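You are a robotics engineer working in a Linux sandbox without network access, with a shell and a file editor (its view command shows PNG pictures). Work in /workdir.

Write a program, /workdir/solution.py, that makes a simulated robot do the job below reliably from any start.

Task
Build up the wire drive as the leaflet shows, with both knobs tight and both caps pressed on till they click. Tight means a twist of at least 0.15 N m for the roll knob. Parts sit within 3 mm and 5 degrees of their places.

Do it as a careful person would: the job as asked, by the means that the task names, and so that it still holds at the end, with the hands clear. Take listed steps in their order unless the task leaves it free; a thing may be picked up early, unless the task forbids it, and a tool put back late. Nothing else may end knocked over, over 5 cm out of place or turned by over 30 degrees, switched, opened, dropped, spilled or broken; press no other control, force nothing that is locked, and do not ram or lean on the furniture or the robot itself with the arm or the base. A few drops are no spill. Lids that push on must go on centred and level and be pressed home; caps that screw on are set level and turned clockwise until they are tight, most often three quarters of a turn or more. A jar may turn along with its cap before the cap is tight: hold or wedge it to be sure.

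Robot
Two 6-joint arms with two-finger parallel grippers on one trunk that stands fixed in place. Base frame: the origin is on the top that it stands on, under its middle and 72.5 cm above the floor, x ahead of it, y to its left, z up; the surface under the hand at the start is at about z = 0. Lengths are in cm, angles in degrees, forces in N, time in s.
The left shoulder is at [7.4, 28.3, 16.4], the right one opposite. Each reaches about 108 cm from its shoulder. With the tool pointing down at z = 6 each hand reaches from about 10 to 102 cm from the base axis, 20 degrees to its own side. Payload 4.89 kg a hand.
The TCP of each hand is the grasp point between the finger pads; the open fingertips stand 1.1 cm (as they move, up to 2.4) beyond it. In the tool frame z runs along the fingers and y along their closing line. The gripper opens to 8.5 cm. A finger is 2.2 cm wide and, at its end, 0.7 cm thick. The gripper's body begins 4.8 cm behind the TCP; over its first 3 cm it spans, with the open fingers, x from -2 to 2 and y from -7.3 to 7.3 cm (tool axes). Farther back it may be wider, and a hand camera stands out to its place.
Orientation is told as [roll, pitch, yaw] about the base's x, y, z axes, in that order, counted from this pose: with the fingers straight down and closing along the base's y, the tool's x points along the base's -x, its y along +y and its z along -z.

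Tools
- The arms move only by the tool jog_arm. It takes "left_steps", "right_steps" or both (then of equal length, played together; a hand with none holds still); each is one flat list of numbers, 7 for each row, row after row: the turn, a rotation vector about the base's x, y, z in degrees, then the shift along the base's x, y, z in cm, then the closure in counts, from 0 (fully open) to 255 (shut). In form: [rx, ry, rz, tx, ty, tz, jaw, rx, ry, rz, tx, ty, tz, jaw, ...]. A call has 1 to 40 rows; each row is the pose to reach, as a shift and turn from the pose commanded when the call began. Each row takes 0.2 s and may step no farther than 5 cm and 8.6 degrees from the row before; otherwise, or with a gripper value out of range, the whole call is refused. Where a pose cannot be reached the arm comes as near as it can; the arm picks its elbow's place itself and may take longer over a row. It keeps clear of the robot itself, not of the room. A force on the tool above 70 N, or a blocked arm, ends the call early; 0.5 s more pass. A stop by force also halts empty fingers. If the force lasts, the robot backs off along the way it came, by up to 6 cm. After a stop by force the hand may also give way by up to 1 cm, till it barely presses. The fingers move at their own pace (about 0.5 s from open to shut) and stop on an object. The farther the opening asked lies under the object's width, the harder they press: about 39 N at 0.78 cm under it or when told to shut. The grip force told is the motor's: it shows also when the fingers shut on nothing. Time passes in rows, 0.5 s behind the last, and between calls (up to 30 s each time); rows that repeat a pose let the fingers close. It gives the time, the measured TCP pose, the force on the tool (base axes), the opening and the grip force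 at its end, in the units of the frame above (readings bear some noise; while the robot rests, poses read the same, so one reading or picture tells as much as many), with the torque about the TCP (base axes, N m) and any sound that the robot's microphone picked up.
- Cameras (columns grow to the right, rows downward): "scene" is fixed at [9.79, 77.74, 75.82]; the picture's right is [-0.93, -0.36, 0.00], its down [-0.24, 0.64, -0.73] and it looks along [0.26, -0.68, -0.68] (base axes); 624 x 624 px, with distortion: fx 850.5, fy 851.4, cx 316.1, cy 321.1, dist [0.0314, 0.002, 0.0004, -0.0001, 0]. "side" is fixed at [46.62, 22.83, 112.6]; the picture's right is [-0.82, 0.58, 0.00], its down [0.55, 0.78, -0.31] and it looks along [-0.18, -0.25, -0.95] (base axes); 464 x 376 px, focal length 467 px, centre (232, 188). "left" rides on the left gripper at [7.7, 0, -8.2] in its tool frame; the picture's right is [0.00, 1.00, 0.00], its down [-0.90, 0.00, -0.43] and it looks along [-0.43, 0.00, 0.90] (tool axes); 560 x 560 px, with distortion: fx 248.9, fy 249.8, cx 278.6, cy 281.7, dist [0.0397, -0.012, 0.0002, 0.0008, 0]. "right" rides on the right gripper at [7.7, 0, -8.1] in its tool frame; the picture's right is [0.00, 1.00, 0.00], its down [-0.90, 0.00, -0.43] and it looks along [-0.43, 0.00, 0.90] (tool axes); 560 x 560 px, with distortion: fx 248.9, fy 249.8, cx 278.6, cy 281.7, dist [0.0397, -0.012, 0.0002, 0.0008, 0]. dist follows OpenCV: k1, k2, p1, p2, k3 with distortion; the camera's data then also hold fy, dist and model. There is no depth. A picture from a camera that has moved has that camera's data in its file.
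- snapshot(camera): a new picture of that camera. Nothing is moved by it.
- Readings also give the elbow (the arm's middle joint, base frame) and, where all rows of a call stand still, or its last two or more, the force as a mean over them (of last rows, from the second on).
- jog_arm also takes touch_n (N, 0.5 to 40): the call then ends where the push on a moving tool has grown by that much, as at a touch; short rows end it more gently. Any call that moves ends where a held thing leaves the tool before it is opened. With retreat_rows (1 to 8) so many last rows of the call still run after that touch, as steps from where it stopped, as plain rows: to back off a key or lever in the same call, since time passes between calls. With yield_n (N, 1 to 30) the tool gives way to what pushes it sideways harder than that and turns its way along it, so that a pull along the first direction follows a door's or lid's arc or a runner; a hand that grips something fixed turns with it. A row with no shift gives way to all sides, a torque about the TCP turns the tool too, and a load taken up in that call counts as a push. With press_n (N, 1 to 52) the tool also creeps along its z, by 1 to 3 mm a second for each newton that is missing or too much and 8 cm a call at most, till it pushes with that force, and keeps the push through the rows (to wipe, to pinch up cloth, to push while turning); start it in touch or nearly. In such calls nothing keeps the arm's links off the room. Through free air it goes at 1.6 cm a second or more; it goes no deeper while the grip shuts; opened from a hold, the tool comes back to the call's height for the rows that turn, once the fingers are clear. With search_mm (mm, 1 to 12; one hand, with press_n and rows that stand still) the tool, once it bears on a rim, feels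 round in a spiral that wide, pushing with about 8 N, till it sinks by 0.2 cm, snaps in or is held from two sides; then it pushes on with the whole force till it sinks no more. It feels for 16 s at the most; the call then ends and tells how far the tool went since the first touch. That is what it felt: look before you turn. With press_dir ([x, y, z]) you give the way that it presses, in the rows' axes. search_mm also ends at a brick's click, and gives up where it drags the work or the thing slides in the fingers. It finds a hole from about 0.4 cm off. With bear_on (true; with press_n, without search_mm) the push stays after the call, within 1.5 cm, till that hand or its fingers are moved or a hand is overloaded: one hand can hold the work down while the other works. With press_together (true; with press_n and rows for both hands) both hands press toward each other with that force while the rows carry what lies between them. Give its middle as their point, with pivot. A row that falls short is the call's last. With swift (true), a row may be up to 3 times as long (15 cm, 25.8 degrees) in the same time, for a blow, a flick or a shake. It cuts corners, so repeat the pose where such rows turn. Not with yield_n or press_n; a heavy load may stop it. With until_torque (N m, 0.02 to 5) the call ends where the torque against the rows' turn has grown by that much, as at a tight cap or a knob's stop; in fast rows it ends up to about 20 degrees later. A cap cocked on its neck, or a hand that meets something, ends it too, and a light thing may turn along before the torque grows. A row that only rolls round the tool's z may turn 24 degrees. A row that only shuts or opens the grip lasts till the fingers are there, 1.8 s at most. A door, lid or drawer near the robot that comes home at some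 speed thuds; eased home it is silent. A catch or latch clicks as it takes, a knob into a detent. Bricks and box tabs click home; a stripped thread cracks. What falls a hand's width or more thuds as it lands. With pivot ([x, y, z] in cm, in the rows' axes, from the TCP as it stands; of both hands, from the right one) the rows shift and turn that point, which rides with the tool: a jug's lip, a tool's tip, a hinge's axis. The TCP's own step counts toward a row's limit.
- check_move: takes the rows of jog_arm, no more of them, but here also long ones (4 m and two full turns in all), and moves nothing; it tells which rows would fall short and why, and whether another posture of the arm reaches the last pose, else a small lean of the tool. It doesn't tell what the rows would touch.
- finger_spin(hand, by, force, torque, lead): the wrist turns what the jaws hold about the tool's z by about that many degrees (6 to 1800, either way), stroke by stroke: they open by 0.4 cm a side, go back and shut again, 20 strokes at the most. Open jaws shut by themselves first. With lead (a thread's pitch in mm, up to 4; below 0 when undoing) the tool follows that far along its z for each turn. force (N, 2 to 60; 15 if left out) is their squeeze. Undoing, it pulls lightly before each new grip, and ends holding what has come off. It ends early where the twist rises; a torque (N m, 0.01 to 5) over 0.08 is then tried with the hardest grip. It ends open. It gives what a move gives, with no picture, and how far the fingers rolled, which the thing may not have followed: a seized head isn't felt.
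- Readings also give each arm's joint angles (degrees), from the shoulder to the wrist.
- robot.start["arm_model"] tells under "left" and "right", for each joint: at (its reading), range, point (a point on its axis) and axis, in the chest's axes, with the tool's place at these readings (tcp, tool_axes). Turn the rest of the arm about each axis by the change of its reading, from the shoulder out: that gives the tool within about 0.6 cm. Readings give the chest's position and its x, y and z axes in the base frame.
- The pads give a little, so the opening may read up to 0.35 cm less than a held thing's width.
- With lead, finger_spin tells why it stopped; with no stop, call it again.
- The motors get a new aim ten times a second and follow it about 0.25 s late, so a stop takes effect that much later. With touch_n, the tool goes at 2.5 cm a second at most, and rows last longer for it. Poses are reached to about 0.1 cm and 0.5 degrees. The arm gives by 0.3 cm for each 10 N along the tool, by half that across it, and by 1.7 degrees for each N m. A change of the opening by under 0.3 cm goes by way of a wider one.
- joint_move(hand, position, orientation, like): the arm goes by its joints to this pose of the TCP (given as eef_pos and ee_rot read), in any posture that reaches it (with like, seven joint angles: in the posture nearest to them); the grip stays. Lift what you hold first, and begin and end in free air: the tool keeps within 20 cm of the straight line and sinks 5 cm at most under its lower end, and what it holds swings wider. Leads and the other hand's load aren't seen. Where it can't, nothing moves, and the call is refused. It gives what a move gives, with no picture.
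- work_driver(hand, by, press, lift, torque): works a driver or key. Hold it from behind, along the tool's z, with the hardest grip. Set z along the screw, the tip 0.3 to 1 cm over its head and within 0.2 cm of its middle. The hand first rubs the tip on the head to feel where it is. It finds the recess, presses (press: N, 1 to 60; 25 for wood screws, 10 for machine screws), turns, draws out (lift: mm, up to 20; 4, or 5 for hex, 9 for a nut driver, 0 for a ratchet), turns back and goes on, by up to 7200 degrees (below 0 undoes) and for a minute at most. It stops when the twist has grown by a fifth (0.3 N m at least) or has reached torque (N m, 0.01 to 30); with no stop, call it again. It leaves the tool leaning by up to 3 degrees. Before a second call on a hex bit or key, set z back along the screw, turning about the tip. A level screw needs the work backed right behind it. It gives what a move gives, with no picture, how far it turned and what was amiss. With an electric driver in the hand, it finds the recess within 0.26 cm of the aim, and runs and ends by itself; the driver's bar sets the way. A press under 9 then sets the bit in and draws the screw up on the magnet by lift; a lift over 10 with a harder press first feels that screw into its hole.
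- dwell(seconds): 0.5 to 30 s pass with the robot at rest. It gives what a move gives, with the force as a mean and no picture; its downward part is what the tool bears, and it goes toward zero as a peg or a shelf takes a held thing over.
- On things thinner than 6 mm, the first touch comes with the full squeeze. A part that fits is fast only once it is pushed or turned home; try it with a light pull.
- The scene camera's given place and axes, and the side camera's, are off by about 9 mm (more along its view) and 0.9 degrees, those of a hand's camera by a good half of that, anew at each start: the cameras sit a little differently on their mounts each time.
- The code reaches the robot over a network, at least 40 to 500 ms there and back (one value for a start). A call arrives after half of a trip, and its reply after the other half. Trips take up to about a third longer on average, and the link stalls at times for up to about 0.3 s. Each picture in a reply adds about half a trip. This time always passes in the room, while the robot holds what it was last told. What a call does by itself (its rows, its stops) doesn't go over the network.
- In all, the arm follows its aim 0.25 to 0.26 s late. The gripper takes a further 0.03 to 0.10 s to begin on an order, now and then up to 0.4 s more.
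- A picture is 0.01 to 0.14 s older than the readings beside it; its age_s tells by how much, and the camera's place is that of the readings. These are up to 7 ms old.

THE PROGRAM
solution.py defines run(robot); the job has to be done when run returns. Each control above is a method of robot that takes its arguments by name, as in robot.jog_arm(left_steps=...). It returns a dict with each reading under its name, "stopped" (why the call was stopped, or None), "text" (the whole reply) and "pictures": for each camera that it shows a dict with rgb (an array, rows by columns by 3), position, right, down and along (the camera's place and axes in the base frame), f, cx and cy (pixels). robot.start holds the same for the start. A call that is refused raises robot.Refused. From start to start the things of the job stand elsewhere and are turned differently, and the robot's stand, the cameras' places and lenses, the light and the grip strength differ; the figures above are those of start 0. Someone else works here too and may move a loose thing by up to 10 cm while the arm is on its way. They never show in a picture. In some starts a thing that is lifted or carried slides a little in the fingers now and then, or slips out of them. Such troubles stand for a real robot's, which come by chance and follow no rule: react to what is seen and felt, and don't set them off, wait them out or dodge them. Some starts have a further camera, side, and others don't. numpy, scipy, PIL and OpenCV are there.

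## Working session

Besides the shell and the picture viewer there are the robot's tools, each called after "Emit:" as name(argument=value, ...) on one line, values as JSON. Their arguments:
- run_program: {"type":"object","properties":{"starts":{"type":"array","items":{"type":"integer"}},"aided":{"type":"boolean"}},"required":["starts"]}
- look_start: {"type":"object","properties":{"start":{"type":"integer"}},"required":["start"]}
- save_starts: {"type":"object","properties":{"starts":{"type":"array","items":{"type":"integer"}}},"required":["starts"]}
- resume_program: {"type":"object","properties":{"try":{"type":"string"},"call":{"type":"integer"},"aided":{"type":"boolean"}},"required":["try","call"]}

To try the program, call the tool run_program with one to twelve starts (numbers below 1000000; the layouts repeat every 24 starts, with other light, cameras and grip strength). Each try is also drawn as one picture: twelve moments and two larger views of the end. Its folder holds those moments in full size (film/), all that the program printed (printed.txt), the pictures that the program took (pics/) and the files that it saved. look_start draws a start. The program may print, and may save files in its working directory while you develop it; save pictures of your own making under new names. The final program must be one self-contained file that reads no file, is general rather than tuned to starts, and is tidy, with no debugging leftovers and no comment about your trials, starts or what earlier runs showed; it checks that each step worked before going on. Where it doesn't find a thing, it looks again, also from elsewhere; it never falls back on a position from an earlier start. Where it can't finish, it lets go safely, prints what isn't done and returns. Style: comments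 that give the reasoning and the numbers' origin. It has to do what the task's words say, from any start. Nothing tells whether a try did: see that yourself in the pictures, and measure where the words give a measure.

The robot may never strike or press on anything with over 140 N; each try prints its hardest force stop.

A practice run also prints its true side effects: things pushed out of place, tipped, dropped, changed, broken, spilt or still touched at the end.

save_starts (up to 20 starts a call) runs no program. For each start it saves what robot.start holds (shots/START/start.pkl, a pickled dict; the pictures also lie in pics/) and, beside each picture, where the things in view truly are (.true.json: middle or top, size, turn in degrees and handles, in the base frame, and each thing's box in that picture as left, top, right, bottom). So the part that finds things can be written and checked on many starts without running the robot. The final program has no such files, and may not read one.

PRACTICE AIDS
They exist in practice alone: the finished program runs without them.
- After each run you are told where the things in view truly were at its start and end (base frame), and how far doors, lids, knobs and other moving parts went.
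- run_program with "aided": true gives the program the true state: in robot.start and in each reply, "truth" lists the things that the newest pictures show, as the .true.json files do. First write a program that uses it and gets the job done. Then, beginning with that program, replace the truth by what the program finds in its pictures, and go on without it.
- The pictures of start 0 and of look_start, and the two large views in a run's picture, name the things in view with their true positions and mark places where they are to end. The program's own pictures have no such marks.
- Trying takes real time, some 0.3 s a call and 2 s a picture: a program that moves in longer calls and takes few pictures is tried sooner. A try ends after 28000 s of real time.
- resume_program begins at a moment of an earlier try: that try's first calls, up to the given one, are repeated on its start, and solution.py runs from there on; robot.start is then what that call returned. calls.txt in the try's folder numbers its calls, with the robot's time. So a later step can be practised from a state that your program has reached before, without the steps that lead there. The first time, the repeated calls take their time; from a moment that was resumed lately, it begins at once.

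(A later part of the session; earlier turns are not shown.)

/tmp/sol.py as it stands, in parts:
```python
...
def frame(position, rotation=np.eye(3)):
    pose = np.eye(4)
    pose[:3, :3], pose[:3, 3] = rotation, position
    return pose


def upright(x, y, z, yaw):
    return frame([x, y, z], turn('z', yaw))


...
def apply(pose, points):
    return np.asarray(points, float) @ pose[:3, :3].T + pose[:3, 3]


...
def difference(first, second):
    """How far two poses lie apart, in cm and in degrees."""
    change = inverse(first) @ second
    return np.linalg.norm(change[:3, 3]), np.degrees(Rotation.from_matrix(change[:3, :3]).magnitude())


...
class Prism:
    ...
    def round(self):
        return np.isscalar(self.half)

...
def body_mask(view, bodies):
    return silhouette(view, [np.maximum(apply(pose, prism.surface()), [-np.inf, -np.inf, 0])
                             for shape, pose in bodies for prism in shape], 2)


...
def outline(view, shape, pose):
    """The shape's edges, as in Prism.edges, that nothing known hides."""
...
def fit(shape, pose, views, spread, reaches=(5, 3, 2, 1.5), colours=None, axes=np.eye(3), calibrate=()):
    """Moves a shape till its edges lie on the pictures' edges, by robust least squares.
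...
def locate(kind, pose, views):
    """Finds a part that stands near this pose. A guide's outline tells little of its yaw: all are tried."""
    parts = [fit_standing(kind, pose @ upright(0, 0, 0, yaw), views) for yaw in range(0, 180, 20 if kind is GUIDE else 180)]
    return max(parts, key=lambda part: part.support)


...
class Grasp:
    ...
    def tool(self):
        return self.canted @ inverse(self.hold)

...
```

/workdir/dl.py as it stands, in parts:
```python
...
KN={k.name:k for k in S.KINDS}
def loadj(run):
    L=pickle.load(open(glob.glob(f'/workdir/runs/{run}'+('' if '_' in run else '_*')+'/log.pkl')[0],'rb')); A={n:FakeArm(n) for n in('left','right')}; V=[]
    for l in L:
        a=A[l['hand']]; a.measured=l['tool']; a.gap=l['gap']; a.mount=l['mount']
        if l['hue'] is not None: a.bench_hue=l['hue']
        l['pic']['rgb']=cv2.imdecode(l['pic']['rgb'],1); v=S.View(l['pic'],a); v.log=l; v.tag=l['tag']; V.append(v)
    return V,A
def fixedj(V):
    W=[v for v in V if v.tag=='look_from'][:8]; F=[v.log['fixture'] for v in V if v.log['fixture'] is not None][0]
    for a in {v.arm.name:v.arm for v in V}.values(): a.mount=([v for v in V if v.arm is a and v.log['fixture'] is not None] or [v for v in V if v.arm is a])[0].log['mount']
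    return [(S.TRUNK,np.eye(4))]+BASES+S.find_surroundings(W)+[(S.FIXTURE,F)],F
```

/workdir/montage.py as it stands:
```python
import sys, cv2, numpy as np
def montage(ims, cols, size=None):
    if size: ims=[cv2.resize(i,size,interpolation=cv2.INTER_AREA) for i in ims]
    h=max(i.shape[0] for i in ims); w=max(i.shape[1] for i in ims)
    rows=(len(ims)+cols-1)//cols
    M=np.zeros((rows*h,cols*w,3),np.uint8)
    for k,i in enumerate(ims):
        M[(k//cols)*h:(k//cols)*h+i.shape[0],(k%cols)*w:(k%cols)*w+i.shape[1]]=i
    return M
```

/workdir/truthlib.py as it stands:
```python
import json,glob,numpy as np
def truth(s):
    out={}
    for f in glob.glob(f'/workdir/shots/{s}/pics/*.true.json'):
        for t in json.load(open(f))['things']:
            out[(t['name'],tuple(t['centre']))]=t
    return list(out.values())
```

```bash
cd /workdir && cat runs/017_start35/acc.txt | sed 's/  */ /g'
```

```text
same [0 0 0] err [-0.06 0.23 0. ] rot [ 0.17 -0.1 -0.2 ]
same [0 0 0] err [-0.06 0.23 0. ] rot [ 0.31 -0.06 -0.2 ]
same [0 0 0] err [-0.07 0.23 0. ] rot [ 0.31 -0.06 -0.2 ]
down [ 0. 0. -0.3] err [0.02 0.13 0.05] rot [ 0.22 -0.01 -0.2 ]
down [ 0. 0. -0.6] err [-0.07 0.14 0.05] rot [ 0.26 -0.15 -0.2 ]
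down [ 0. 0. -0.9] err [-0.06 0.14 -0.01] rot [ 0.31 -0.06 -0.2 ]
down [ 0. 0. -1.2] err [-0.09 0.05 0.12] rot [ 0.26 -0.15 -0.2 ]
down [ 0. 0. -1.5] err [-0.08 0.04 0.04] rot [ 0.22 -0.01 -0.2 ]
down [ 0. 0. -1.8] err [ 0.04 -0.02 -0.05] rot [ 0.26 -0.15 -0.2 ]
same [ 0. 0. -1.8] err [ 0.03 -0.02 -0.05] rot [ 0.26 -0.15 -0.2 ]
same [ 0. 0. -1.8] err [ 0.03 -0.02 -0.05] rot [ 0.26 -0.15 -0.2 ]
up [ 0. 0. -1.5] err [-0.08 -0.04 0.02] rot [ 0.22 -0.01 -0.2 ]
up [ 0. 0. -1.2] err [-0.06 -0.02 0.07] rot [ 0.26 -0.15 -0.2 ]
up [ 0. 0. -0.9] err [-0.07 0.04 0.03] rot [ 0.31 -0.06 -0.2 ]
up [ 0. 0. -0.6] err [-0.06 -0.06 0.07] rot [ 0.26 -0.15 -0.2 ]
up [ 0. 0. -0.3] err [-0.07 0. 0.03] rot [ 0.26 -0.15 -0.2 ]
up [ 0. 0. -0.] err [-0.05 0. 0.05] rot [ 0.26 -0.15 -0.2 ]
side [0. 0.04 0. ] err [-0.05 0.08 0.02] rot [ 0.17 -0.1 -0.2 ]
side [0. 0.08 0. ] err [0.05 0. 0.14] rot [ 0.31 -0.06 -0.2 ]
side [0. 0.12 0. ] err [0.06 0.05 0.14] rot [ 0.17 -0.1 -0.2 ]
side [0. 0.16 0. ] err [-0.05 -0.02 0.07] rot [ 0.26 -0.15 -0.2 ]
long down [ 0. 0. -1.5] err [-0.05 0.06 -0.05] rot [ 0.31 -0.06 -0.2 ]
back [0 0 0] err [-0.07 0.1 0.11] rot [ 0.26 -0.15 -0.2 ]
long down [ 0. 0. -1.5] err [0. 0.09 0.03] rot [ 0.31 -0.06 -0.2 ]
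back [0 0 0] err [ 0. -0.02 0.03] rot [ 0.26 -0.15 -0.2 ]
long down [ 0. 0. -1.5] err [-0.01 -0.04 0. ] rot [ 0.22 -0.01 -0.2 ]
back [0 0 0] err [0.11 0.07 0.04] rot [ 0.26 -0.15 -0.2 ]
same [0 0 0] err [-0.04 -0.15 0.08] rot [ 0.12 -0.07 0.1 ]
same [0 0 0] err [-0.04 -0.15 0.07] rot [ 0.12 -0.07 0.1 ]
same [0 0 0] err [-0.04 -0.15 0.07] rot [ 0.12 -0.07 0.1 ]
down [ 0. 0. -0.3] err [ 0.01 -0.05 0.01] rot [ 0.12 -0.07 0.1 ]
down [ 0. 0. -0.6] err [ 0.03 -0.04 0.03] rot [ 0.12 -0.07 0.1 ]
down [ 0. 0. -0.9] err [0.14 0.02 0.03] rot [ 0.12 -0.07 0.1 ]
down [ 0. 0. -1.2] err [ 0.1 -0.06 0.03] rot [ 0.12 -0.07 0.1 ]
down [ 0. 0. -1.5] err [ 0.09 -0.05 -0.04] rot [ 0.12 -0.07 0.1 ]
down [ 0. 0. -1.8] err [ 0.12 0.01 -0.02] rot [ 0.12 -0.07 0.1 ]
same [ 0. 0. -1.8] err [ 0.12 0.01 -0.02] rot [ 0.12 -0.07 0.1 ]
same [ 0. 0. -1.8] err [ 0.12 0.01 -0.02] rot [ 0.12 -0.07 0.1 ]
up [ 0. 0. -1.5] err [ 0.11 0. -0.02] rot [ 0.12 -0.07 0.1 ]
up [ 0. 0. -1.2] err [0.02 0.04 0.01] rot [ 0.12 -0.07 0.1 ]
up [ 0. 0. -0.9] err [ 0.05 -0.11 0.01] rot [ 0.12 -0.07 0.1 ]
up [ 0. 0. -0.6] err [-0.04 -0.09 0. ] rot [ 0.12 -0.07 0.1 ]
up [ 0. 0. -0.3] err [-0.04 -0.08 -0.1 ] rot [ 0.12 -0.07 0.1 ]
up [ 0. 0. -0.] err [-0.04 0.01 -0.12] rot [ 0.12 -0.07 0.1 ]
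side [0. 0.04 0. ] err [ 0. -0.04 -0.03] rot [ 0.12 -0.07 0.1 ]
side [0. 0.08 0. ] err [ 0. -0.08 -0.02] rot [ 0.12 -0.07 0.1 ]
side [0. 0.12 0. ] err [ 0.02 -0.04 -0.06] rot [ 0.12 -0.07 0.1 ]
side [0. 0.16 0. ] err [ 0.02 -0.01 -0.01] rot [ 0.12 -0.07 0.1 ]
long down [ 0. 0. -1.5] err [ 0.04 0.02 -0.02] rot [ 0.12 -0.07 0.1 ]
back [0 0 0] err [ 0.14 0.03 -0.07] rot [ 0.12 -0.07 0.1 ]
long down [ 0. 0. -1.5] err [ 0. -0.09 -0.01] rot [ 0.12 -0.07 0.1 ]
back [0 0 0] err [ 0.12 -0.17 0.06] rot [ 0.12 -0.07 0.1 ]
long down [ 0. 0. -1.5] err [ 0.04 -0.07 0.13] rot [ 0.12 -0.07 0.1 ]
back [0 0 0] err [0.03 0.02 0.06] rot [ 0.12 -0.07 0.1 ]
```

```bash
cd /workdir && cat > t21.py <<'EOF'
from dl import *
rng=np.random.default_rng(0); R={}
def held(k,T,v):
    ax=v.tool[:3,:3]; sp=(.2,.03,.2,0,6,2*(k in(S.DRIVE_ROLL,S.GUARD)))
    fits=[S.fit(k.shape,S.frame(ax@[dx,0,dz])@T,[v],sp,(4,3,2,1.5),axes=ax) for dx in(0,.4,-.4,.8,-.8,1.2,-1.2) for dz in (0,.4)]
    return fits[0],max(fits,key=lambda f:f[1])
for run in sys.argv[1:]:
    V,A=loadj(run); fx,F=fixedj(V)
    for i,v in enumerate(V):
        l=v.log
        if v.tag=='check_hold':
            k=KN[l['kind']]; T=v.tool@l['hold']; a,b=held(k,T,v); R.setdefault(('hold',k.name),[]).append((a[1],*S.difference(T,a[0]),b[1]-a[1],S.difference(T,b[0])[0]))
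            if b[1]-a[1]>.08: print(run,i,k.name,np.array(R['hold',k.name][-1]))
            ax=v.tool[:3,:3]; d=rng.uniform(.25,1.2)*rng.choice([-1,1]); an=rng.uniform(-1,1)*.6; T2=S.frame(ax@[d*np.cos(an),0,-abs(d*np.sin(an))])@T; a,b=held(k,T2,v)
            c=b if b[1]>a[1]+.1 else a; sh,ang=S.difference(T2,c[0]); R.setdefault(('slid',k.name),[]).append((c[1]<.3 or sh>.17 or ang>4.5,S.difference(T,c[0])[0],abs(d)))
        if v.tag=='pick':
            T=[t for t in l['truth'] if t['name'] in KN]; t=min(T,key=lambda t:np.linalg.norm(t['centre'][:2]-S.apply(v.tool,[0,0,2.4])[:2]))
            if np.linalg.norm(t['centre'][:2]-S.apply(v.tool,[0,0,2.4])[:2])<3:
                v.hidden=S.body_mask(v,fx); k=KN[t['name']]; p=S.locate(k,S.upright(*t['centre'][:2],0,t['yaw']),[v]); R.setdefault(('hover'+' tipped'*(t['tilt']>10),k.name),[]).append((p.support,))
        if v.tag=='insert':
            for j,(k,seat) in enumerate(S.SEATS):
                P0=F@seat; there=any(t['name']==k.name and np.linalg.norm(t['centre']-S.apply(P0,[0,0,k.height/2]))<.4 for t in l['truth'])
                if (j==l['step'] or l['step']<j<=l['step']+2 and not there) and len(S.outline(v,k.shape,P0))>20:
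                    P,s=S.fit(k.shape,P0,[v],(.12,.12,0,0,0,1.5),(3.5,2.5,2,1.5)); R.setdefault(('there' if there else 'empty',k.name),[]).append((s,))
for k in sorted(R):
    r=np.array(R[k],float); print('%-13s%-14s'%k,len(r),'min',r.min(0),'med',np.median(r,0),'max',r.max(0), ('missed '+str(r[r[:,0]==0,2])) if k[0]=='slid' else '')
EOF
time python3 t21.py $(ls runs | grep 016_)
```

```text
016_start30 20 wire guide [0.73 0.   1.68 0.22 0.33]
016_start30 24 wire guide [0.69 0.02 1.24 0.27 0.56]
016_start32 20 wire guide [0.74 0.03 1.27 0.18 0.52]
016_start32 23 wire guide [0.78 0.04 2.41 0.2  0.57]
016_start32 49 pressure arm [0.4  0.04 0.48 0.42 1.2 ]
016_start35 17 wire guide [0.74 0.03 0.8  0.13 0.51]
016_start35 20 wire guide [0.66 0.   1.38 0.31 0.51]
016_start40 51 pressure roll [0.7  0.06 0.71 0.09 0.29]
empty        axle cap       10 min [0.04] med [0.09] max [0.16] 
empty        drive guard    6 min [0.1] med [0.14] max [0.22] 
empty        drive roll     21 min [0.06] med [0.27] max [0.37] 
empty        pressure arm   23 min [0.07] med [0.16] max [0.34] 
empty        pressure roll  20 min [0.19] med [0.27] max [0.36] 
empty        roll knob      19 min [0.08] med [0.15] max [0.27] 
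empty        roll spacer    24 min [0.] med [0.25] max [0.31] 
empty        wire guide     22 min [0.2] med [0.38] max [0.75] 
hold         axle cap       6 min [0.72 0.03 0.01 0.   0.03] med [0.93 0.03 0.22 0.   0.03] max [0.98 0.05 0.33 0.   0.05] 
hold         drive guard    3 min [0.76 0.02 0.08 0.   0.02] med [0.77 0.03 0.2  0.   0.03] max [0.81 0.04 0.3  0.   0.04] 
hold         drive roll     10 min [0.65 0.03 0.03 0.   0.03] med [0.76 0.06 1.14 0.   0.06] max [0.8  0.11 1.74 0.   0.11] 
hold         pressure arm   11 min [0.4  0.02 0.05 0.   0.02] med [0.8  0.04 0.32 0.   0.04] max [0.86 0.07 1.32 0.42 1.2 ] 
hold         pressure roll  10 min [0.62 0.01 0.71 0.   0.01] med [0.74 0.05 1.84 0.   0.05] max [0.82 0.12 2.99 0.09 0.29] 
hold         roll knob      8 min [0.58 0.01 0.05 0.   0.01] med [0.61 0.02 0.28 0.   0.02] max [0.67 0.04 0.51 0.   0.04] 
hold         roll spacer    13 min [0.58 0.02 0.01 0.   0.02] med [0.74 0.03 1.59 0.   0.04] max [0.79 0.06 2.33 0.02 0.5 ] 
hold         wire guide     23 min [0.66 0.   0.02 0.   0.02] med [0.88 0.03 0.93 0.   0.07] max [0.99 0.11 2.41 0.31 0.57] 
hover        axle cap       7 min [0.81] med [0.87] max [0.94] 
hover        drive guard    3 min [0.73] med [0.77] max [0.78] 
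hover        drive roll     12 min [0.69] med [0.74] max [0.8] 
hover        pressure arm   14 min [0.66] med [0.88] max [0.91] 
hover        pressure roll  11 min [0.73] med [0.82] max [0.86] 
hover        roll knob      8 min [0.61] med [0.67] max [0.75] 
hover        roll spacer    18 min [0.74] med [0.83] max [0.88] 
hover        wire guide     33 min [0.46] med [0.84] max [0.94] 
hover tipped wire guide     7 min [0.45] med [0.56] max [0.62] 
slid         axle cap       6 min [1.   0.1  0.55] med [1.   0.16 1.07] max [1.   0.26 1.18] missed []
slid         drive guard    3 min [1.   0.02 0.44] med [1.   0.03 1.1 ] max [1.   0.04 1.18] missed []
slid         drive roll     10 min [1.   0.02 0.28] med [1.   0.14 0.71] max [1.   0.3  1.15] missed []
slid         pressure arm   11 min [1.   0.02 0.27] med [1.   0.05 0.77] max [1.   1.11 1.16] missed []
slid         pressure roll  10 min [1.   0.02 0.26] med [1.   0.07 0.71] max [1.   0.25 1.  ] missed []
slid         roll knob      8 min [0.   0.03 0.33] med [1.   0.27 0.63] max [1.   0.41 1.13] missed [0.39 0.33]
slid         roll spacer    13 min [1.   0.06 0.29] med [1.   0.18 0.78] max [1.   0.41 1.14] missed []
slid         wire guide     23 min [1.   0.02 0.27] med [1.   0.18 0.8 ] max [1.   0.56 1.13] missed []
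there        axle cap       6 min [0.78] med [0.82] max [0.91] 
there        drive guard    3 min [0.68] med [0.71] max [0.71] 
there        drive roll     10 min [0.58] med [0.65] max [0.8] 
there        pressure arm   10 min [0.82] med [0.86] max [0.89] 
there        pressure roll  10 min [0.59] med [0.73] max [0.8] 
there        roll knob      7 min [0.61] med [0.64] max [0.73] 
there        roll spacer    12 min [0.67] med [0.74] max [0.77] 
there        wire guide     23 min [0.6] med [0.81] max [0.96] 
real	0m23.877s
user	0m22.202s
sys	0m1.781s
```

```bash
cd /workdir && cat > t22.py <<'EOF'
from dl import *
rng=np.random.default_rng(0); R={}
def one(k,T,v):
    ax=v.tool[:3,:3]; sp=(.2,.03,.2,0,6,2*(k in(S.DRIVE_ROLL,S.GUARD)))
    P,s=S.fit(k.shape,T,[v],sp,(4,3,2,1.5),axes=ax); return (s,*S.difference(T,P))
for run in sys.argv[1:]:
    V,A=loadj(run); fx,F=fixedj(V)
    for i,v in enumerate(V):
        l=v.log
        if v.tag=='check_hold' and (run,i)!=('016_start32',49):
            k=KN[l['kind']]; T=v.tool@l['hold']; ax=v.tool[:3,:3]
            for j in range(8):
                d=rng.uniform(.25,1.2)*rng.choice([-1,1]); an=rng.uniform(-1,1)*.6*(j%2); T2=S.frame(ax@[d*np.cos(an),0,-abs(d*np.sin(an))])@T
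                R.setdefault(k.name,[]).append((*one(k,T2,v),d*np.cos(an),abs(d*np.sin(an))))
for k in sorted(R):
    r=np.array(R[k]); ok=(r[:,1]<.17)&(r[:,2]<4.5); print(k,len(r),'missed at .5/.55:',(ok&(r[:,0]>.5)).sum(),(ok&(r[:,0]>.55)).sum(),[tuple(x.round(2).tolist()) for x in r[ok&(r[:,0]>.5)][:6,[0,3,4]]])
EOF
time python3 t22.py $(ls runs | grep 016_)
```

```text
axle cap 48 missed at .5/.55: 4 3 [(0.77, 0.37, 0.23), (0.6, 0.33, 0.14), (0.92, 0.26, 0.0), (0.53, 0.37, 0.12)]
drive guard 24 missed at .5/.55: 0 0 []
drive roll 80 missed at .5/.55: 6 5 [(0.56, -0.26, 0.0), (0.55, 0.38, 0.19), (0.67, 0.43, 0.24), (0.55, 0.34, 0.14), (0.58, 0.24, 0.09), (0.57, 0.36, 0.14)]
pressure arm 80 missed at .5/.55: 9 2 [(0.51, 0.76, 0.0), (0.51, 0.74, 0.0), (0.51, 0.81, 0.0), (0.53, 0.76, 0.2), (0.6, -0.25, 0.11), (0.55, 0.32, 0.0)]
pressure roll 80 missed at .5/.55: 3 3 [(0.57, 0.28, 0.18), (0.63, 0.3, 0.06), (0.57, 0.25, 0.16)]
roll knob 64 missed at .5/.55: 3 3 [(0.69, 0.37, 0.18), (0.57, 0.29, 0.09), (0.58, 0.43, 0.23)]
roll spacer 104 missed at .5/.55: 7 4 [(0.55, 0.27, 0.05), (0.52, -0.37, 0.0), (0.76, 0.34, 0.16), (0.52, -0.74, 0.0), (0.73, 0.42, 0.18), (0.62, 0.32, 0.2)]
wire guide 184 missed at .5/.55: 26 17 [(0.56, 1.12, 0.0), (0.72, 0.66, 0.38), (0.59, 1.03, 0.0), (0.5, -0.86, 0.12), (0.55, -0.3, 0.13), (0.56, -1.0, 0.0)]
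real	0m13.054s
user	0m12.020s
sys	0m1.102s
```

```bash
cd /workdir && ls && cat mk.sh && cat src/p1_core.py src/p2_shapes.py
```

```text
ba1.pkl
ba1.py
ba2.py
ba3.py
ba4.pkl
ba4.py
devlib.txt
dl.py
e1.py
e2.py
e3.py
ed.py
grid.py
layouts.pkl
mk.sh
montage.py
ov.py
pics
proto.txt
runs
shots
solution.py
src
src_bak1
start0
t1.py
t10.py
t11.py
t12.py
t13.py
t14.py
t15.py
t16.py
t17.py
t18.py
t19.py
t2.py
t20.py
t21.py
t22.py
t3.py
t4.py
t5.py
t6.py
t7.py
t8.py
t9.py
truthlib.py
tv.sh
v
vis0.py
vis1.py
#!/bin/sh
cd /workdir; cat src/p*.py $(for x in "$@"; do echo src/dev_$x.py; done) > solution.py; python3 -m pyflakes solution.py 2>/dev/null; python3 -c "import ast;ast.parse(open('solution.py').read())"; wc -l solution.py
"""Builds up the wire drive with two arms, guided by the two hand cameras.

Lengths are in cm and angles in degrees, in the robot's base frame (the bench top is z = 0).
"""
from collections import Counter
from dataclasses import dataclass, replace
from functools import lru_cache
from itertools import islice, product

import cv2
import numpy as np
from scipy.spatial.transform import Rotation

UP = np.array([0.0, 0.0, 1.0])


class Failed(Exception):
    """A step did not work; the message says what was seen or felt."""


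# ---------------------------------------------------------------------------- frames

def turn(axis, degrees):
    return Rotation.from_euler(axis, degrees, degrees=True).as_matrix()


def wrap(angle, period=360.0):
    return (angle + period / 2) % period - period / 2


def frame(position, rotation=np.eye(3)):
    pose = np.eye(4)
    pose[:3, :3], pose[:3, 3] = rotation, position
    return pose


def upright(x, y, z, yaw):
    return frame([x, y, z], turn('z', yaw))


def lifted(pose, height):
    return frame(height * UP) @ pose


def apply(pose, points):
    return np.asarray(points, float) @ pose[:3, :3].T + pose[:3, 3]


def inverse(pose):
    return frame(-pose[:3, :3].T @ pose[:3, 3], pose[:3, :3].T)


def nudge(step):
    """A small motion from six numbers: the shift, then a rotation vector in radians."""
    return frame(step[:3], Rotation.from_rotvec(step[3:6]).as_matrix())


def yaw_of(pose):
    return np.degrees(np.arctan2(-pose[0, 1], pose[1, 1]))


def tilt_of(pose):
    return np.degrees(np.arccos(np.clip(pose[2, 2], -1, 1)))


def difference(first, second):
    """How far two poses lie apart, in cm and in degrees."""
    change = inverse(first) @ second
    return np.linalg.norm(change[:3, 3]), np.degrees(Rotation.from_matrix(change[:3, :3]).magnitude())


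FINGERS_DOWN = np.diag([-1.0, 1.0, -1.0])


def tool_pose(x, y, z, yaw, lean=0.0):
    """The fingers close along the yaw's y; lean tips them toward the camera's side."""
    return frame([x, y, z], turn('z', yaw) @ turn('y', lean) @ FINGERS_DOWN)


# ---------------------------------------------------------------------------- pictures

# The hand camera in the tool frame, from the robot's description: it looks 25.6 degrees inward.
CAMERA_MOUNT = frame([7.7, 0.0, -8.2], turn('y', -25.57) @ turn('z', 90))


class View:
    """A hand camera's picture, placed by the tool's measured pose and the hand's mount."""

    def __init__(self, picture, arm):
        self.arm, self.tool, self.gap = arm, arm.measured.copy(), arm.gap
        self.rgb = np.asarray(picture['rgb'], np.float32)
        self.size = self.rgb.shape[0]
        # The given centre counts from the picture's corner, array indices from a pixel's middle.
        self.focal = np.array([picture['f'], picture.get('fy', picture['f'])])
        self.centre = np.array([picture['cx'], picture['cy']]) - 0.5
        self.dist = np.array(picture.get('dist', np.zeros(5)), float)
        self.layers = {}
        self.hidden = 0.0       # a mask of known things that stand before what is looked for

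    def layer(self, maker):
        """An image derived from this picture, made once."""
        if maker not in self.layers:
            self.layers[maker] = maker(self)
        return self.layers[maker]

    @property
    def pose(self):
        return self.tool @ self.arm.mount

    @property
    def eye(self):
        return self.pose[:3, 3]

    def project(self, points, pose=None):
        local = apply(inverse(self.pose if pose is None else pose), points)
        depth = np.maximum(local[..., 2], 0.1)
        x, y = local[..., 0] / depth, local[..., 1] / depth
        k1, k2, p1, p2 = self.dist[:4]
        r2 = np.minimum(x * x + y * y, 3.0)     # the lens model only holds inside the picture
        gain = 1 + k1 * r2 + k2 * r2 * r2
        return np.stack([x * gain + 2 * p1 * x * y + p2 * (r2 + 2 * x * x),
                         y * gain + 2 * p2 * x * y + p1 * (r2 + 2 * y * y)], -1) * self.focal + self.centre

    def on_level(self, pixels, z):
        """Where the rays of these pixels meet the height z."""
        matrix = np.array([[self.focal[0], 0, self.centre[0]], [0, self.focal[1], self.centre[1]], [0, 0, 1]])
        flat = cv2.undistortPoints(np.asarray(pixels, float).reshape(-1, 1, 2), matrix, self.dist)[:, 0]
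        rays = np.c_[flat, np.ones(len(flat))] @ self.pose[:3, :3].T
        return self.eye + rays * ((z - self.eye[2]) / np.minimum(rays[:, 2], -1e-3))[:, None]


def sample(image, pixels, mode=cv2.INTER_LINEAR):
    """The image's values at an array of (column, row) pairs; zero outside."""
    pixels = np.asarray(pixels, np.float32)
    grid = pixels.reshape(-1, pixels.shape[-2], 2)
    return cv2.remap(image, grid, None, mode).reshape(pixels.shape[:-1] + image.shape[2:])


# ---------------------------------------------------------------------------- arms

OPEN = 8.5


def tip_length(gap):
    """How far the fingertips stand beyond the TCP: the fingers swing forward as they close."""
    return np.interp(gap, [1.8, 2.5, 3.5, 4.5, 5.8, 7.2, 8.5], [2.41, 2.38, 2.3, 2.18, 1.93, 1.55, 1.08])


def between(start, end, stride, swing):
    """Poses from start (left out) to end, at most stride cm and swing degrees apart."""
    spin = Rotation.from_matrix(end[:3, :3] @ start[:3, :3].T).as_rotvec()
    shift = end[:3, 3] - start[:3, 3]
    count = int(max(1, np.ceil(np.linalg.norm(shift) / stride), np.ceil(np.degrees(np.linalg.norm(spin)) / swing)))
    return [frame(start[:3, 3] + shift * k / count, Rotation.from_rotvec(spin * k / count).as_matrix() @ start[:3, :3])
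            for k in range(1, count + 1)]


class Arm:
    """One arm with its gripper and camera. `aim` is the commanded pose, which rows count from."""

    def __init__(self, robot, name):
        self.robot, self.name = robot, name
        self.side = 1 if name == 'left' else -1
        self.base = np.array(robot.start['arm_model'][name]['point'][0][:2])
        self.mount = CAMERA_MOUNT.copy()
        self.jaw = 0.0
        self.read(robot.start)
        self.aim = self.measured.copy()

    def read(self, reply):
        self.reply = reply
        attitude = Rotation.from_euler('xyz', reply[self.name + '_ee_rot'], degrees=True).as_matrix()
        self.measured = frame(reply[self.name + '_eef_pos'], attitude @ FINGERS_DOWN)
        self.gap = reply[self.name + '_finger_gap']
        self.twist = self.side * reply[self.name + '_joint angles'][-1]    # the right arm's readings are mirrored
        return reply

    def look(self):
        return View(self.robot.snapshot(camera=self.name)['pictures'][self.name], self)

    def rows(self, poses):
        flat, last = [], np.zeros(3)
        for pose in poses:
            spin = Rotation.from_matrix(pose[:3, :3] @ self.aim[:3, :3].T).as_rotvec(degrees=True)
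            # Past half a turn, the same attitude is told the long way round, so that the rows run on.
            other = spin * (1 - 360 / max(np.linalg.norm(spin), 1e-6))
            last = min(spin, other, key=lambda option: np.linalg.norm(option - last))
            flat += [*last, *(pose[:3, 3] - self.aim[:3, 3]), self.jaw]
        return [float(value) for value in flat]

    def can_follow(self, way):
        """Asks the robot whether these poses are in reach and clear of its own body."""
        return 'fall short' not in self.robot.check_move(**{self.name + '_steps': self.rows(way)})['text']

    def set_opening(self, gap):
        """The opening that the next rows ask for; it falls by 0.0336 cm a count."""
        self.jaw = float(np.clip((8.52 - gap) / 0.0336, 0, 255))

    def play(self, poses, **options):
        """One call of jog_arm. Returns why it ended early, or None."""
        reply = self.read(self.robot.jog_arm(**{self.name + '_steps': self.rows(poses)}, **options))
        stopped = reply['stopped'] or ('out of reach' if 'out of reach' in reply['text'] else None)
        if stopped or 'press_n' in options:
            self.aim = self.measured.copy()
        else:
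            self.aim = poses[-1]
        return stopped

    def follow(self, way, stride=3.5, settle=0, **options):
        """Goes through the poses in short rows, and holds the last for `settle` rows more."""
        poses = [self.aim]
        for pose in way:
            if not np.allclose(pose, poses[-1], atol=0.01) or len(poses) == 1 and pose is way[-1]:
                poses += between(poses[-1], pose, stride, 8)
        poses = poses[1:] + poses[-1:] * settle
        for first in range(0, len(poses), 40):
            stopped = self.play(poses[first:first + 40], **options)
            if stopped:
                return stopped
        return None

    def move(self, way, **options):
        """Follows a way through free air; to be stopped on it is a failure."""
        stopped = self.follow(way, **options)
        if stopped:
            raise Failed(f'the {self.name} arm did not get through: {stopped}')

    def align(self, pose):
        """Comes to rest at the pose. The readings are finer than the arm's aim, so it corrects by them."""
        self.move([pose], stride=1.0, settle=2)
        for _ in range(3):
            self.aim = self.measured.copy()
            shift, angle = difference(self.measured, pose)
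            if shift < 0.03 and angle < 0.25:
                return
            self.move([pose], stride=1.0, settle=1)

    def grip(self, gap):
        """Sets the fingers where the hand is; a gap of 0 is the hardest grip."""
        self.set_opening(gap)
        self.play([self.aim] * 2)


# ---------------------------------------------------------------------------- shapes

@dataclass
class Prism:
    """An upright cylinder (half is its radius) or block (half is a pair) in its owner's frame.

    `shows` tells which of its edges the fit relies on: 'all', only the 'sides' (pins, whose tips
    are chamfered), only the 'rim' (a hole, which takes up no room) or 'none'.
    """
    x: float
    y: float
    half: object
    foot: float
    top: float
    shows: str = 'all'
    bevel: float = 0.03

    @property
    def round(self):
        return np.isscalar(self.half)

    def distance(self, points, endless=False):
        """Signed distance of points from it; if endless, all that lies under it counts as inside."""
        flat = np.abs(points[..., :2] - [self.x, self.y])
        if self.round:
            across = np.hypot(flat[..., 0], flat[..., 1]) - self.half
        else:
            across = outside(flat[..., 0] - self.half[0], flat[..., 1] - self.half[1])
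        height = points[..., 2] - self.top
        return outside(across, height if endless else np.maximum(height, self.foot - points[..., 2]))

    def contour(self, spacing):
        """Points round its cross-section, about its own middle, with their outward normals."""
        if self.round:
            angles = np.linspace(0, 2 * np.pi, int(np.clip(2 * np.pi * self.half / spacing, 16, 48)), endpoint=False)
            normals = np.c_[np.cos(angles), np.sin(angles), 0 * angles]
            return self.half * normals, normals
        half, points, normals = np.array([*self.half, 0.0]), [], []
        for normal in np.array([[1.0, 0, 0], [0, 1, 0], [-1, 0, 0], [0, -1, 0]]):
            along = np.cross(UP, normal)
            length = abs(along @ half) - 0.15       # corners are blurred in a picture
            count = int(np.clip(2 * length / spacing, 6, 36))
            points.append(normal * half + np.linspace(-length, length, count)[:, None] * along)
            normals.append(np.tile(normal, (count, 1)))
        return np.vstack(points), np.vstack(normals)

    def surface(self):
        """Points round its foot and its top."""
        return np.vstack([self.contour(1.0)[0] + [self.x, self.y, z] for z in (self.foot, self.top)])

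    def edges(self, eye):
        """Rows of (point, direction, outward) for the edges that this eye sees.

        Outward points away from the body on its outline, and is zero on edges inside the outline.
        """
        middle = np.array([self.x, self.y, 0.0])
        eye = eye - middle
        points, normals = self.contour(0.22)
        along = np.cross(UP, normals)
        facing = np.sum((eye - points) * normals, 1) > 0
        found = [np.zeros((0, 3, 3))]

        def grazed(core, direction, side):
            """On a rounded edge the outline lies where the line of sight grazes it."""
            out = np.cross(direction, eye - core)
            out *= (np.sign(np.sum(out * side, 1)) / np.linalg.norm(out, axis=1))[:, None]
            found.append(np.stack([middle + core + self.bevel * out, direction, out], 1))

        top_edge = np.stack([middle + points + self.top * UP, along, 0 * along], 1)
        if self.shows == 'rim':
            return top_edge
        if self.shows == 'all':
            core = points - self.bevel * normals
            grazed(core[~facing] + (self.top - self.bevel) * UP, along[~facing], normals[~facing] + UP)
            grazed(core[facing] + (self.foot + self.bevel) * UP, along[facing], normals[facing] - UP)
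            if self.bevel < 0.1:        # only a sharp edge shows between top and side
                found.append(top_edge[facing])
        # Upright outlines stand where the side turns away, if the eye looks slantwise enough.
        if np.hypot(*eye[:2]) * (self.top - self.foot) > 0.4 * abs(eye[2] - self.top):
            heights = np.linspace(0.25, 0.75, 6)[:, None] * (self.top - self.foot) + self.foot
            for k in np.flatnonzero(facing != np.roll(facing, 1)):
                side = normals[k] + normals[k - 1]
                corner = side[:2] / (np.linalg.norm(side) if self.round else 1) * (np.array(self.half) - self.bevel)
                grazed(np.r_[corner, 0] + heights * UP, np.tile(UP, (6, 1)), side)
        return np.concatenate(found)


def outside(a, b):
    """Signed distance from the corner where both a and b are below zero."""
    return np.hypot(np.maximum(a, 0), np.maximum(b, 0)) + np.minimum(np.maximum(a, b), 0)


def distance_to(shape, pose, points, endless=False):
    local = apply(inverse(pose), points)
    return np.min([prism.distance(local, endless) for prism in shape if prism.shows != 'rim'], 0)


def screened(points, eye, shape):
    """Which points have this shape between them and the eye."""
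    rays = eye - points
    rays /= np.linalg.norm(rays, axis=-1, keepdims=True)
    steps = np.r_[np.arange(0.3, 3, 0.25), np.arange(3, 14, 0.5)]
    return distance_to(shape, np.eye(4), points[:, None] + steps[:, None] * rays[:, None]).min(1) < 0.05


# All sizes were measured by fitting these shapes to hand-camera pictures from many sides.
# The fixture's frame: under the plate's middle, x toward the motor, y along the wire.
PLATE_TOP = 6.0
FIXTURE = [Prism(0, 0, (6.68, 10.45), 4.8, PLATE_TOP, bevel=0.16),     # plate
           Prism(0, 0, (7.62, 10.89), 0, 0.9, bevel=0.1),              # blue base
           Prism(0, 0, (5.5, 8.5), 0.9, 4.8, 'none'),                  # gear housing
           Prism(8.9, 0, (3.4, 1.9), 1.0, 4.8, 'none'),                # motor
           Prism(5.03, 0, 0.59, PLATE_TOP, 10.6, 'sides')]             # the guard's rest
for _y in (1, -1):
    FIXTURE += [Prism(-5.27, 9.4 * _y, 0.59, PLATE_TOP, 10.6, 'sides'),    # post
                Prism(-5.27, 9.4 * _y, 0.3, 10.6, 11.6, 'none'),           # its pin
                Prism(-2.8, 3.7 * _y, (0.5, 0.5), PLATE_TOP, 7.9),         # square shaft
                Prism(-2.8, 3.7 * _y, 0.3, 7.9, 9.0, 'none'),              # its stud
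                Prism(2.58, 5.85 * _y, 0.29, PLATE_TOP, 7.2, 'sides'),     # the arm's stop pin
                Prism(3.99, 7.53 * _y, 0.29, PLATE_TOP, 7.6, 'sides')]     # the arm's pivot pin
FIXTURE += [Prism(-0.8, _y, (0.95, 1.35), PLATE_TOP, 6.5, 'none') for _y in (-8, 0, 8)]    # pockets

# The robot's own trunk in the base frame: foot, bracket and the lower part of the pole.
TRUNK = [Prism(0, 0, 4.6, 0, 4.5, 'none'), Prism(0, 0, 3.5, 4.5, 8.5, 'none'),
         Prism(-1.5, 0, (8.5, 2.3), 8.3, 10.0, 'none'), Prism(-1, 0, 2.5, 10, 20, 'none')]
ARM_FOOT = [Prism(0, 0, 7.6, 0, 2.5, 'none'), Prism(0, 0, 6.0, 2.5, 22, 'none')]


@dataclass(eq=False)
class Grip:
    """A way to hold a part, in the part's frame."""
    width: float
    tips: float             # height of the fingertips over its foot
    yaws: tuple = tuple(range(0, 360, 15))      # of the hand; a round thing takes any
    along: float = 0.0      # place along its x
    exact: bool = True      # if not, it only serves to bring the part to a better place


@dataclass(eq=False)
class Kind:
    """A kind of part, standing on its foot, and how it is held."""
    name: str
    colour: str
    shape: list
    symmetry: float     # it looks the same after this turn; 0 if it is round
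    grips: list
    lead_in: float      # how far over its seat the close fit begins

    @property
    def height(self):
        return max(prism.top for prism in self.shape)


# The fingertips stay clear of what surrounds each seat: the pockets' walls (0.5 high) for a
# guide, the guides' tops for a knob while it is spun, the pressure roll for a cap. A pressure arm
# is held midway between its two holes, or fetched by its axle.
GUIDE = Kind('wire guide', 'yellow', [Prism(0, 0, (0.98, 0.58), 0, 2.4, bevel=0.05)], 180,
             [Grip(1.2, 0.9, (0, 180)), Grip(2.0, 0.9, (90, 270)), Grip(2.3, 0.6, exact=False)], 0.5)
SPACER = Kind('roll spacer', 'grey', [Prism(0, 0, 1.28, 0, 0.8), Prism(0, 0, 0.75, 0, 0.8, 'rim')], 0,
              [Grip(2.6, 0.18)], 1.9)
LEVER = Kind('pressure arm', 'red',
             [Prism(0, 0, (3.39, 0.89), 0, 0.8), Prism(-2.5, 0, 0.39, 0.8, 3.0, bevel=0.1),
              Prism(2.5, 0, 0.33, 0, 0.8, 'rim'), Prism(0.3, 0, 0.33, 0, 0.8, 'rim')], 360,
             [Grip(1.8, 0.18, (0, 180), 1.4), Grip(0.8, 1.2, along=-2.5, exact=False)], 1.6)
DRIVE_ROLL = Kind('drive roll', 'grey', [Prism(0, 0, 1.96, 0, 1.2), Prism(0, 0, (0.52, 0.52), 0, 1.2, 'rim')], 90,
                  [Grip(4.0, 0.25)], 1.1)
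PRESSURE_ROLL = Kind('pressure roll', 'grey', [Prism(0, 0, 1.48, 0, 1.2), Prism(0, 0, 0.45, 0, 1.2, 'rim')], 0,
                     [Grip(3.0, 0.25)], 2.2)
KNOB = Kind('roll knob', 'yellow', [Prism(0, 0, 1.19, 0, 1.6), Prism(0, 0, 0.32, 0, 1.6, 'rim')], 0,
            [Grip(2.4, 0.55)], 1.0)
CAP = Kind('axle cap', 'blue', [Prism(0, 0, 0.88, 0, 1.4, bevel=0.2)], 0, [Grip(1.8, 0.4)], 1.0)
GUARD = Kind('drive guard', 'yellow',
             [Prism(0, 0, (10.3, 6.0), 0, 0.36), Prism(0, 0, 1.17, 0.36, 2.8, bevel=0.15),
              Prism(9.4, -5.11, 0.34, 0, 0.36, 'rim'), Prism(-9.4, -5.11, 0.34, 0, 0.36, 'rim')], 360,
             [Grip(2.4, 1.0)], 1.0)
KINDS = [GUIDE, SPACER, LEVER, DRIVE_ROLL, PRESSURE_ROLL, KNOB, CAP, GUARD]

# The leaflet's steps 2 to 9 in their order: each part's seat in the fixture's frame.
SEATS = [(GUIDE, upright(-0.8, y, 6.0, 90)) for y in (0, -8, 8)] + [
    (kind, upright(x, y * side, z, yaw * side))
    for kind, x, y, z, yaw in [(SPACER, -2.8, 3.7, 6.0, 0), (LEVER, 2.385, 5.615, 6.0, 50),
                               (DRIVE_ROLL, -2.8, 3.7, 6.8, 0), (PRESSURE_ROLL, 0.78, 3.7, 6.8, 0),
                               (KNOB, -2.8, 3.7, 8.0, 0), (CAP, 0.78, 3.7, 8.0, 0)]
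    for side in (-1, 1)] + [(GUARD, upright(-0.16, 0, 10.6, -90))]


def finger_profile(gap):
    """Rows of (tool z, half width in x, inner y, outer y) from a fingertip back to the palm.

    Read off pictures of the gripper: a finger thickens from 0.7 at its tip to 3 at its link.
    """
    tip, inner = tip_length(gap), gap / 2
    return np.array([[tip, 1.1, inner, inner + 0.7], [tip - 1.5, 1.1, inner, inner + 1.3],
                     [tip - 3.75, 1.35, inner, inner + 2.0], [tip - 5.0, 1.95, inner, inner + 3.0],
                     [-5.5, 2.0, 0.0, min(inner + 5.4, 7.3)], [-7.8, 2.0, 0.0, 7.3]])


def silhouette(view, solids, margin):
    """The pixels that these convex bodies (each given by its corners) cover, with a margin."""
    mask = np.zeros((view.size, view.size), np.uint8)
    for corners in solids:
        corners = corners[apply(inverse(view.pose), corners)[:, 2] > 1]
        if len(corners):
            cv2.fillConvexPoly(mask, cv2.convexHull(view.project(corners).round().astype(np.int32)), 1)
    return cv2.dilate(mask, np.ones((2 * margin + 1,) * 2, np.uint8)).astype(np.float32)


def finger_mask(view):
    profile = finger_profile(view.gap)
    return silhouette(view, [apply(view.tool, [(x, side * y, z) for z, half, *ys in pair for x in (half, -half) for y in ys])
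                             for side in (1, -1) for pair in zip(profile, profile[1:])], 3)


def body_mask(view, bodies):
    return silhouette(view, [np.maximum(apply(pose, prism.surface()), [-np.inf, -np.inf, 0])
                             for shape, pose in bodies for prism in shape], 2)
```

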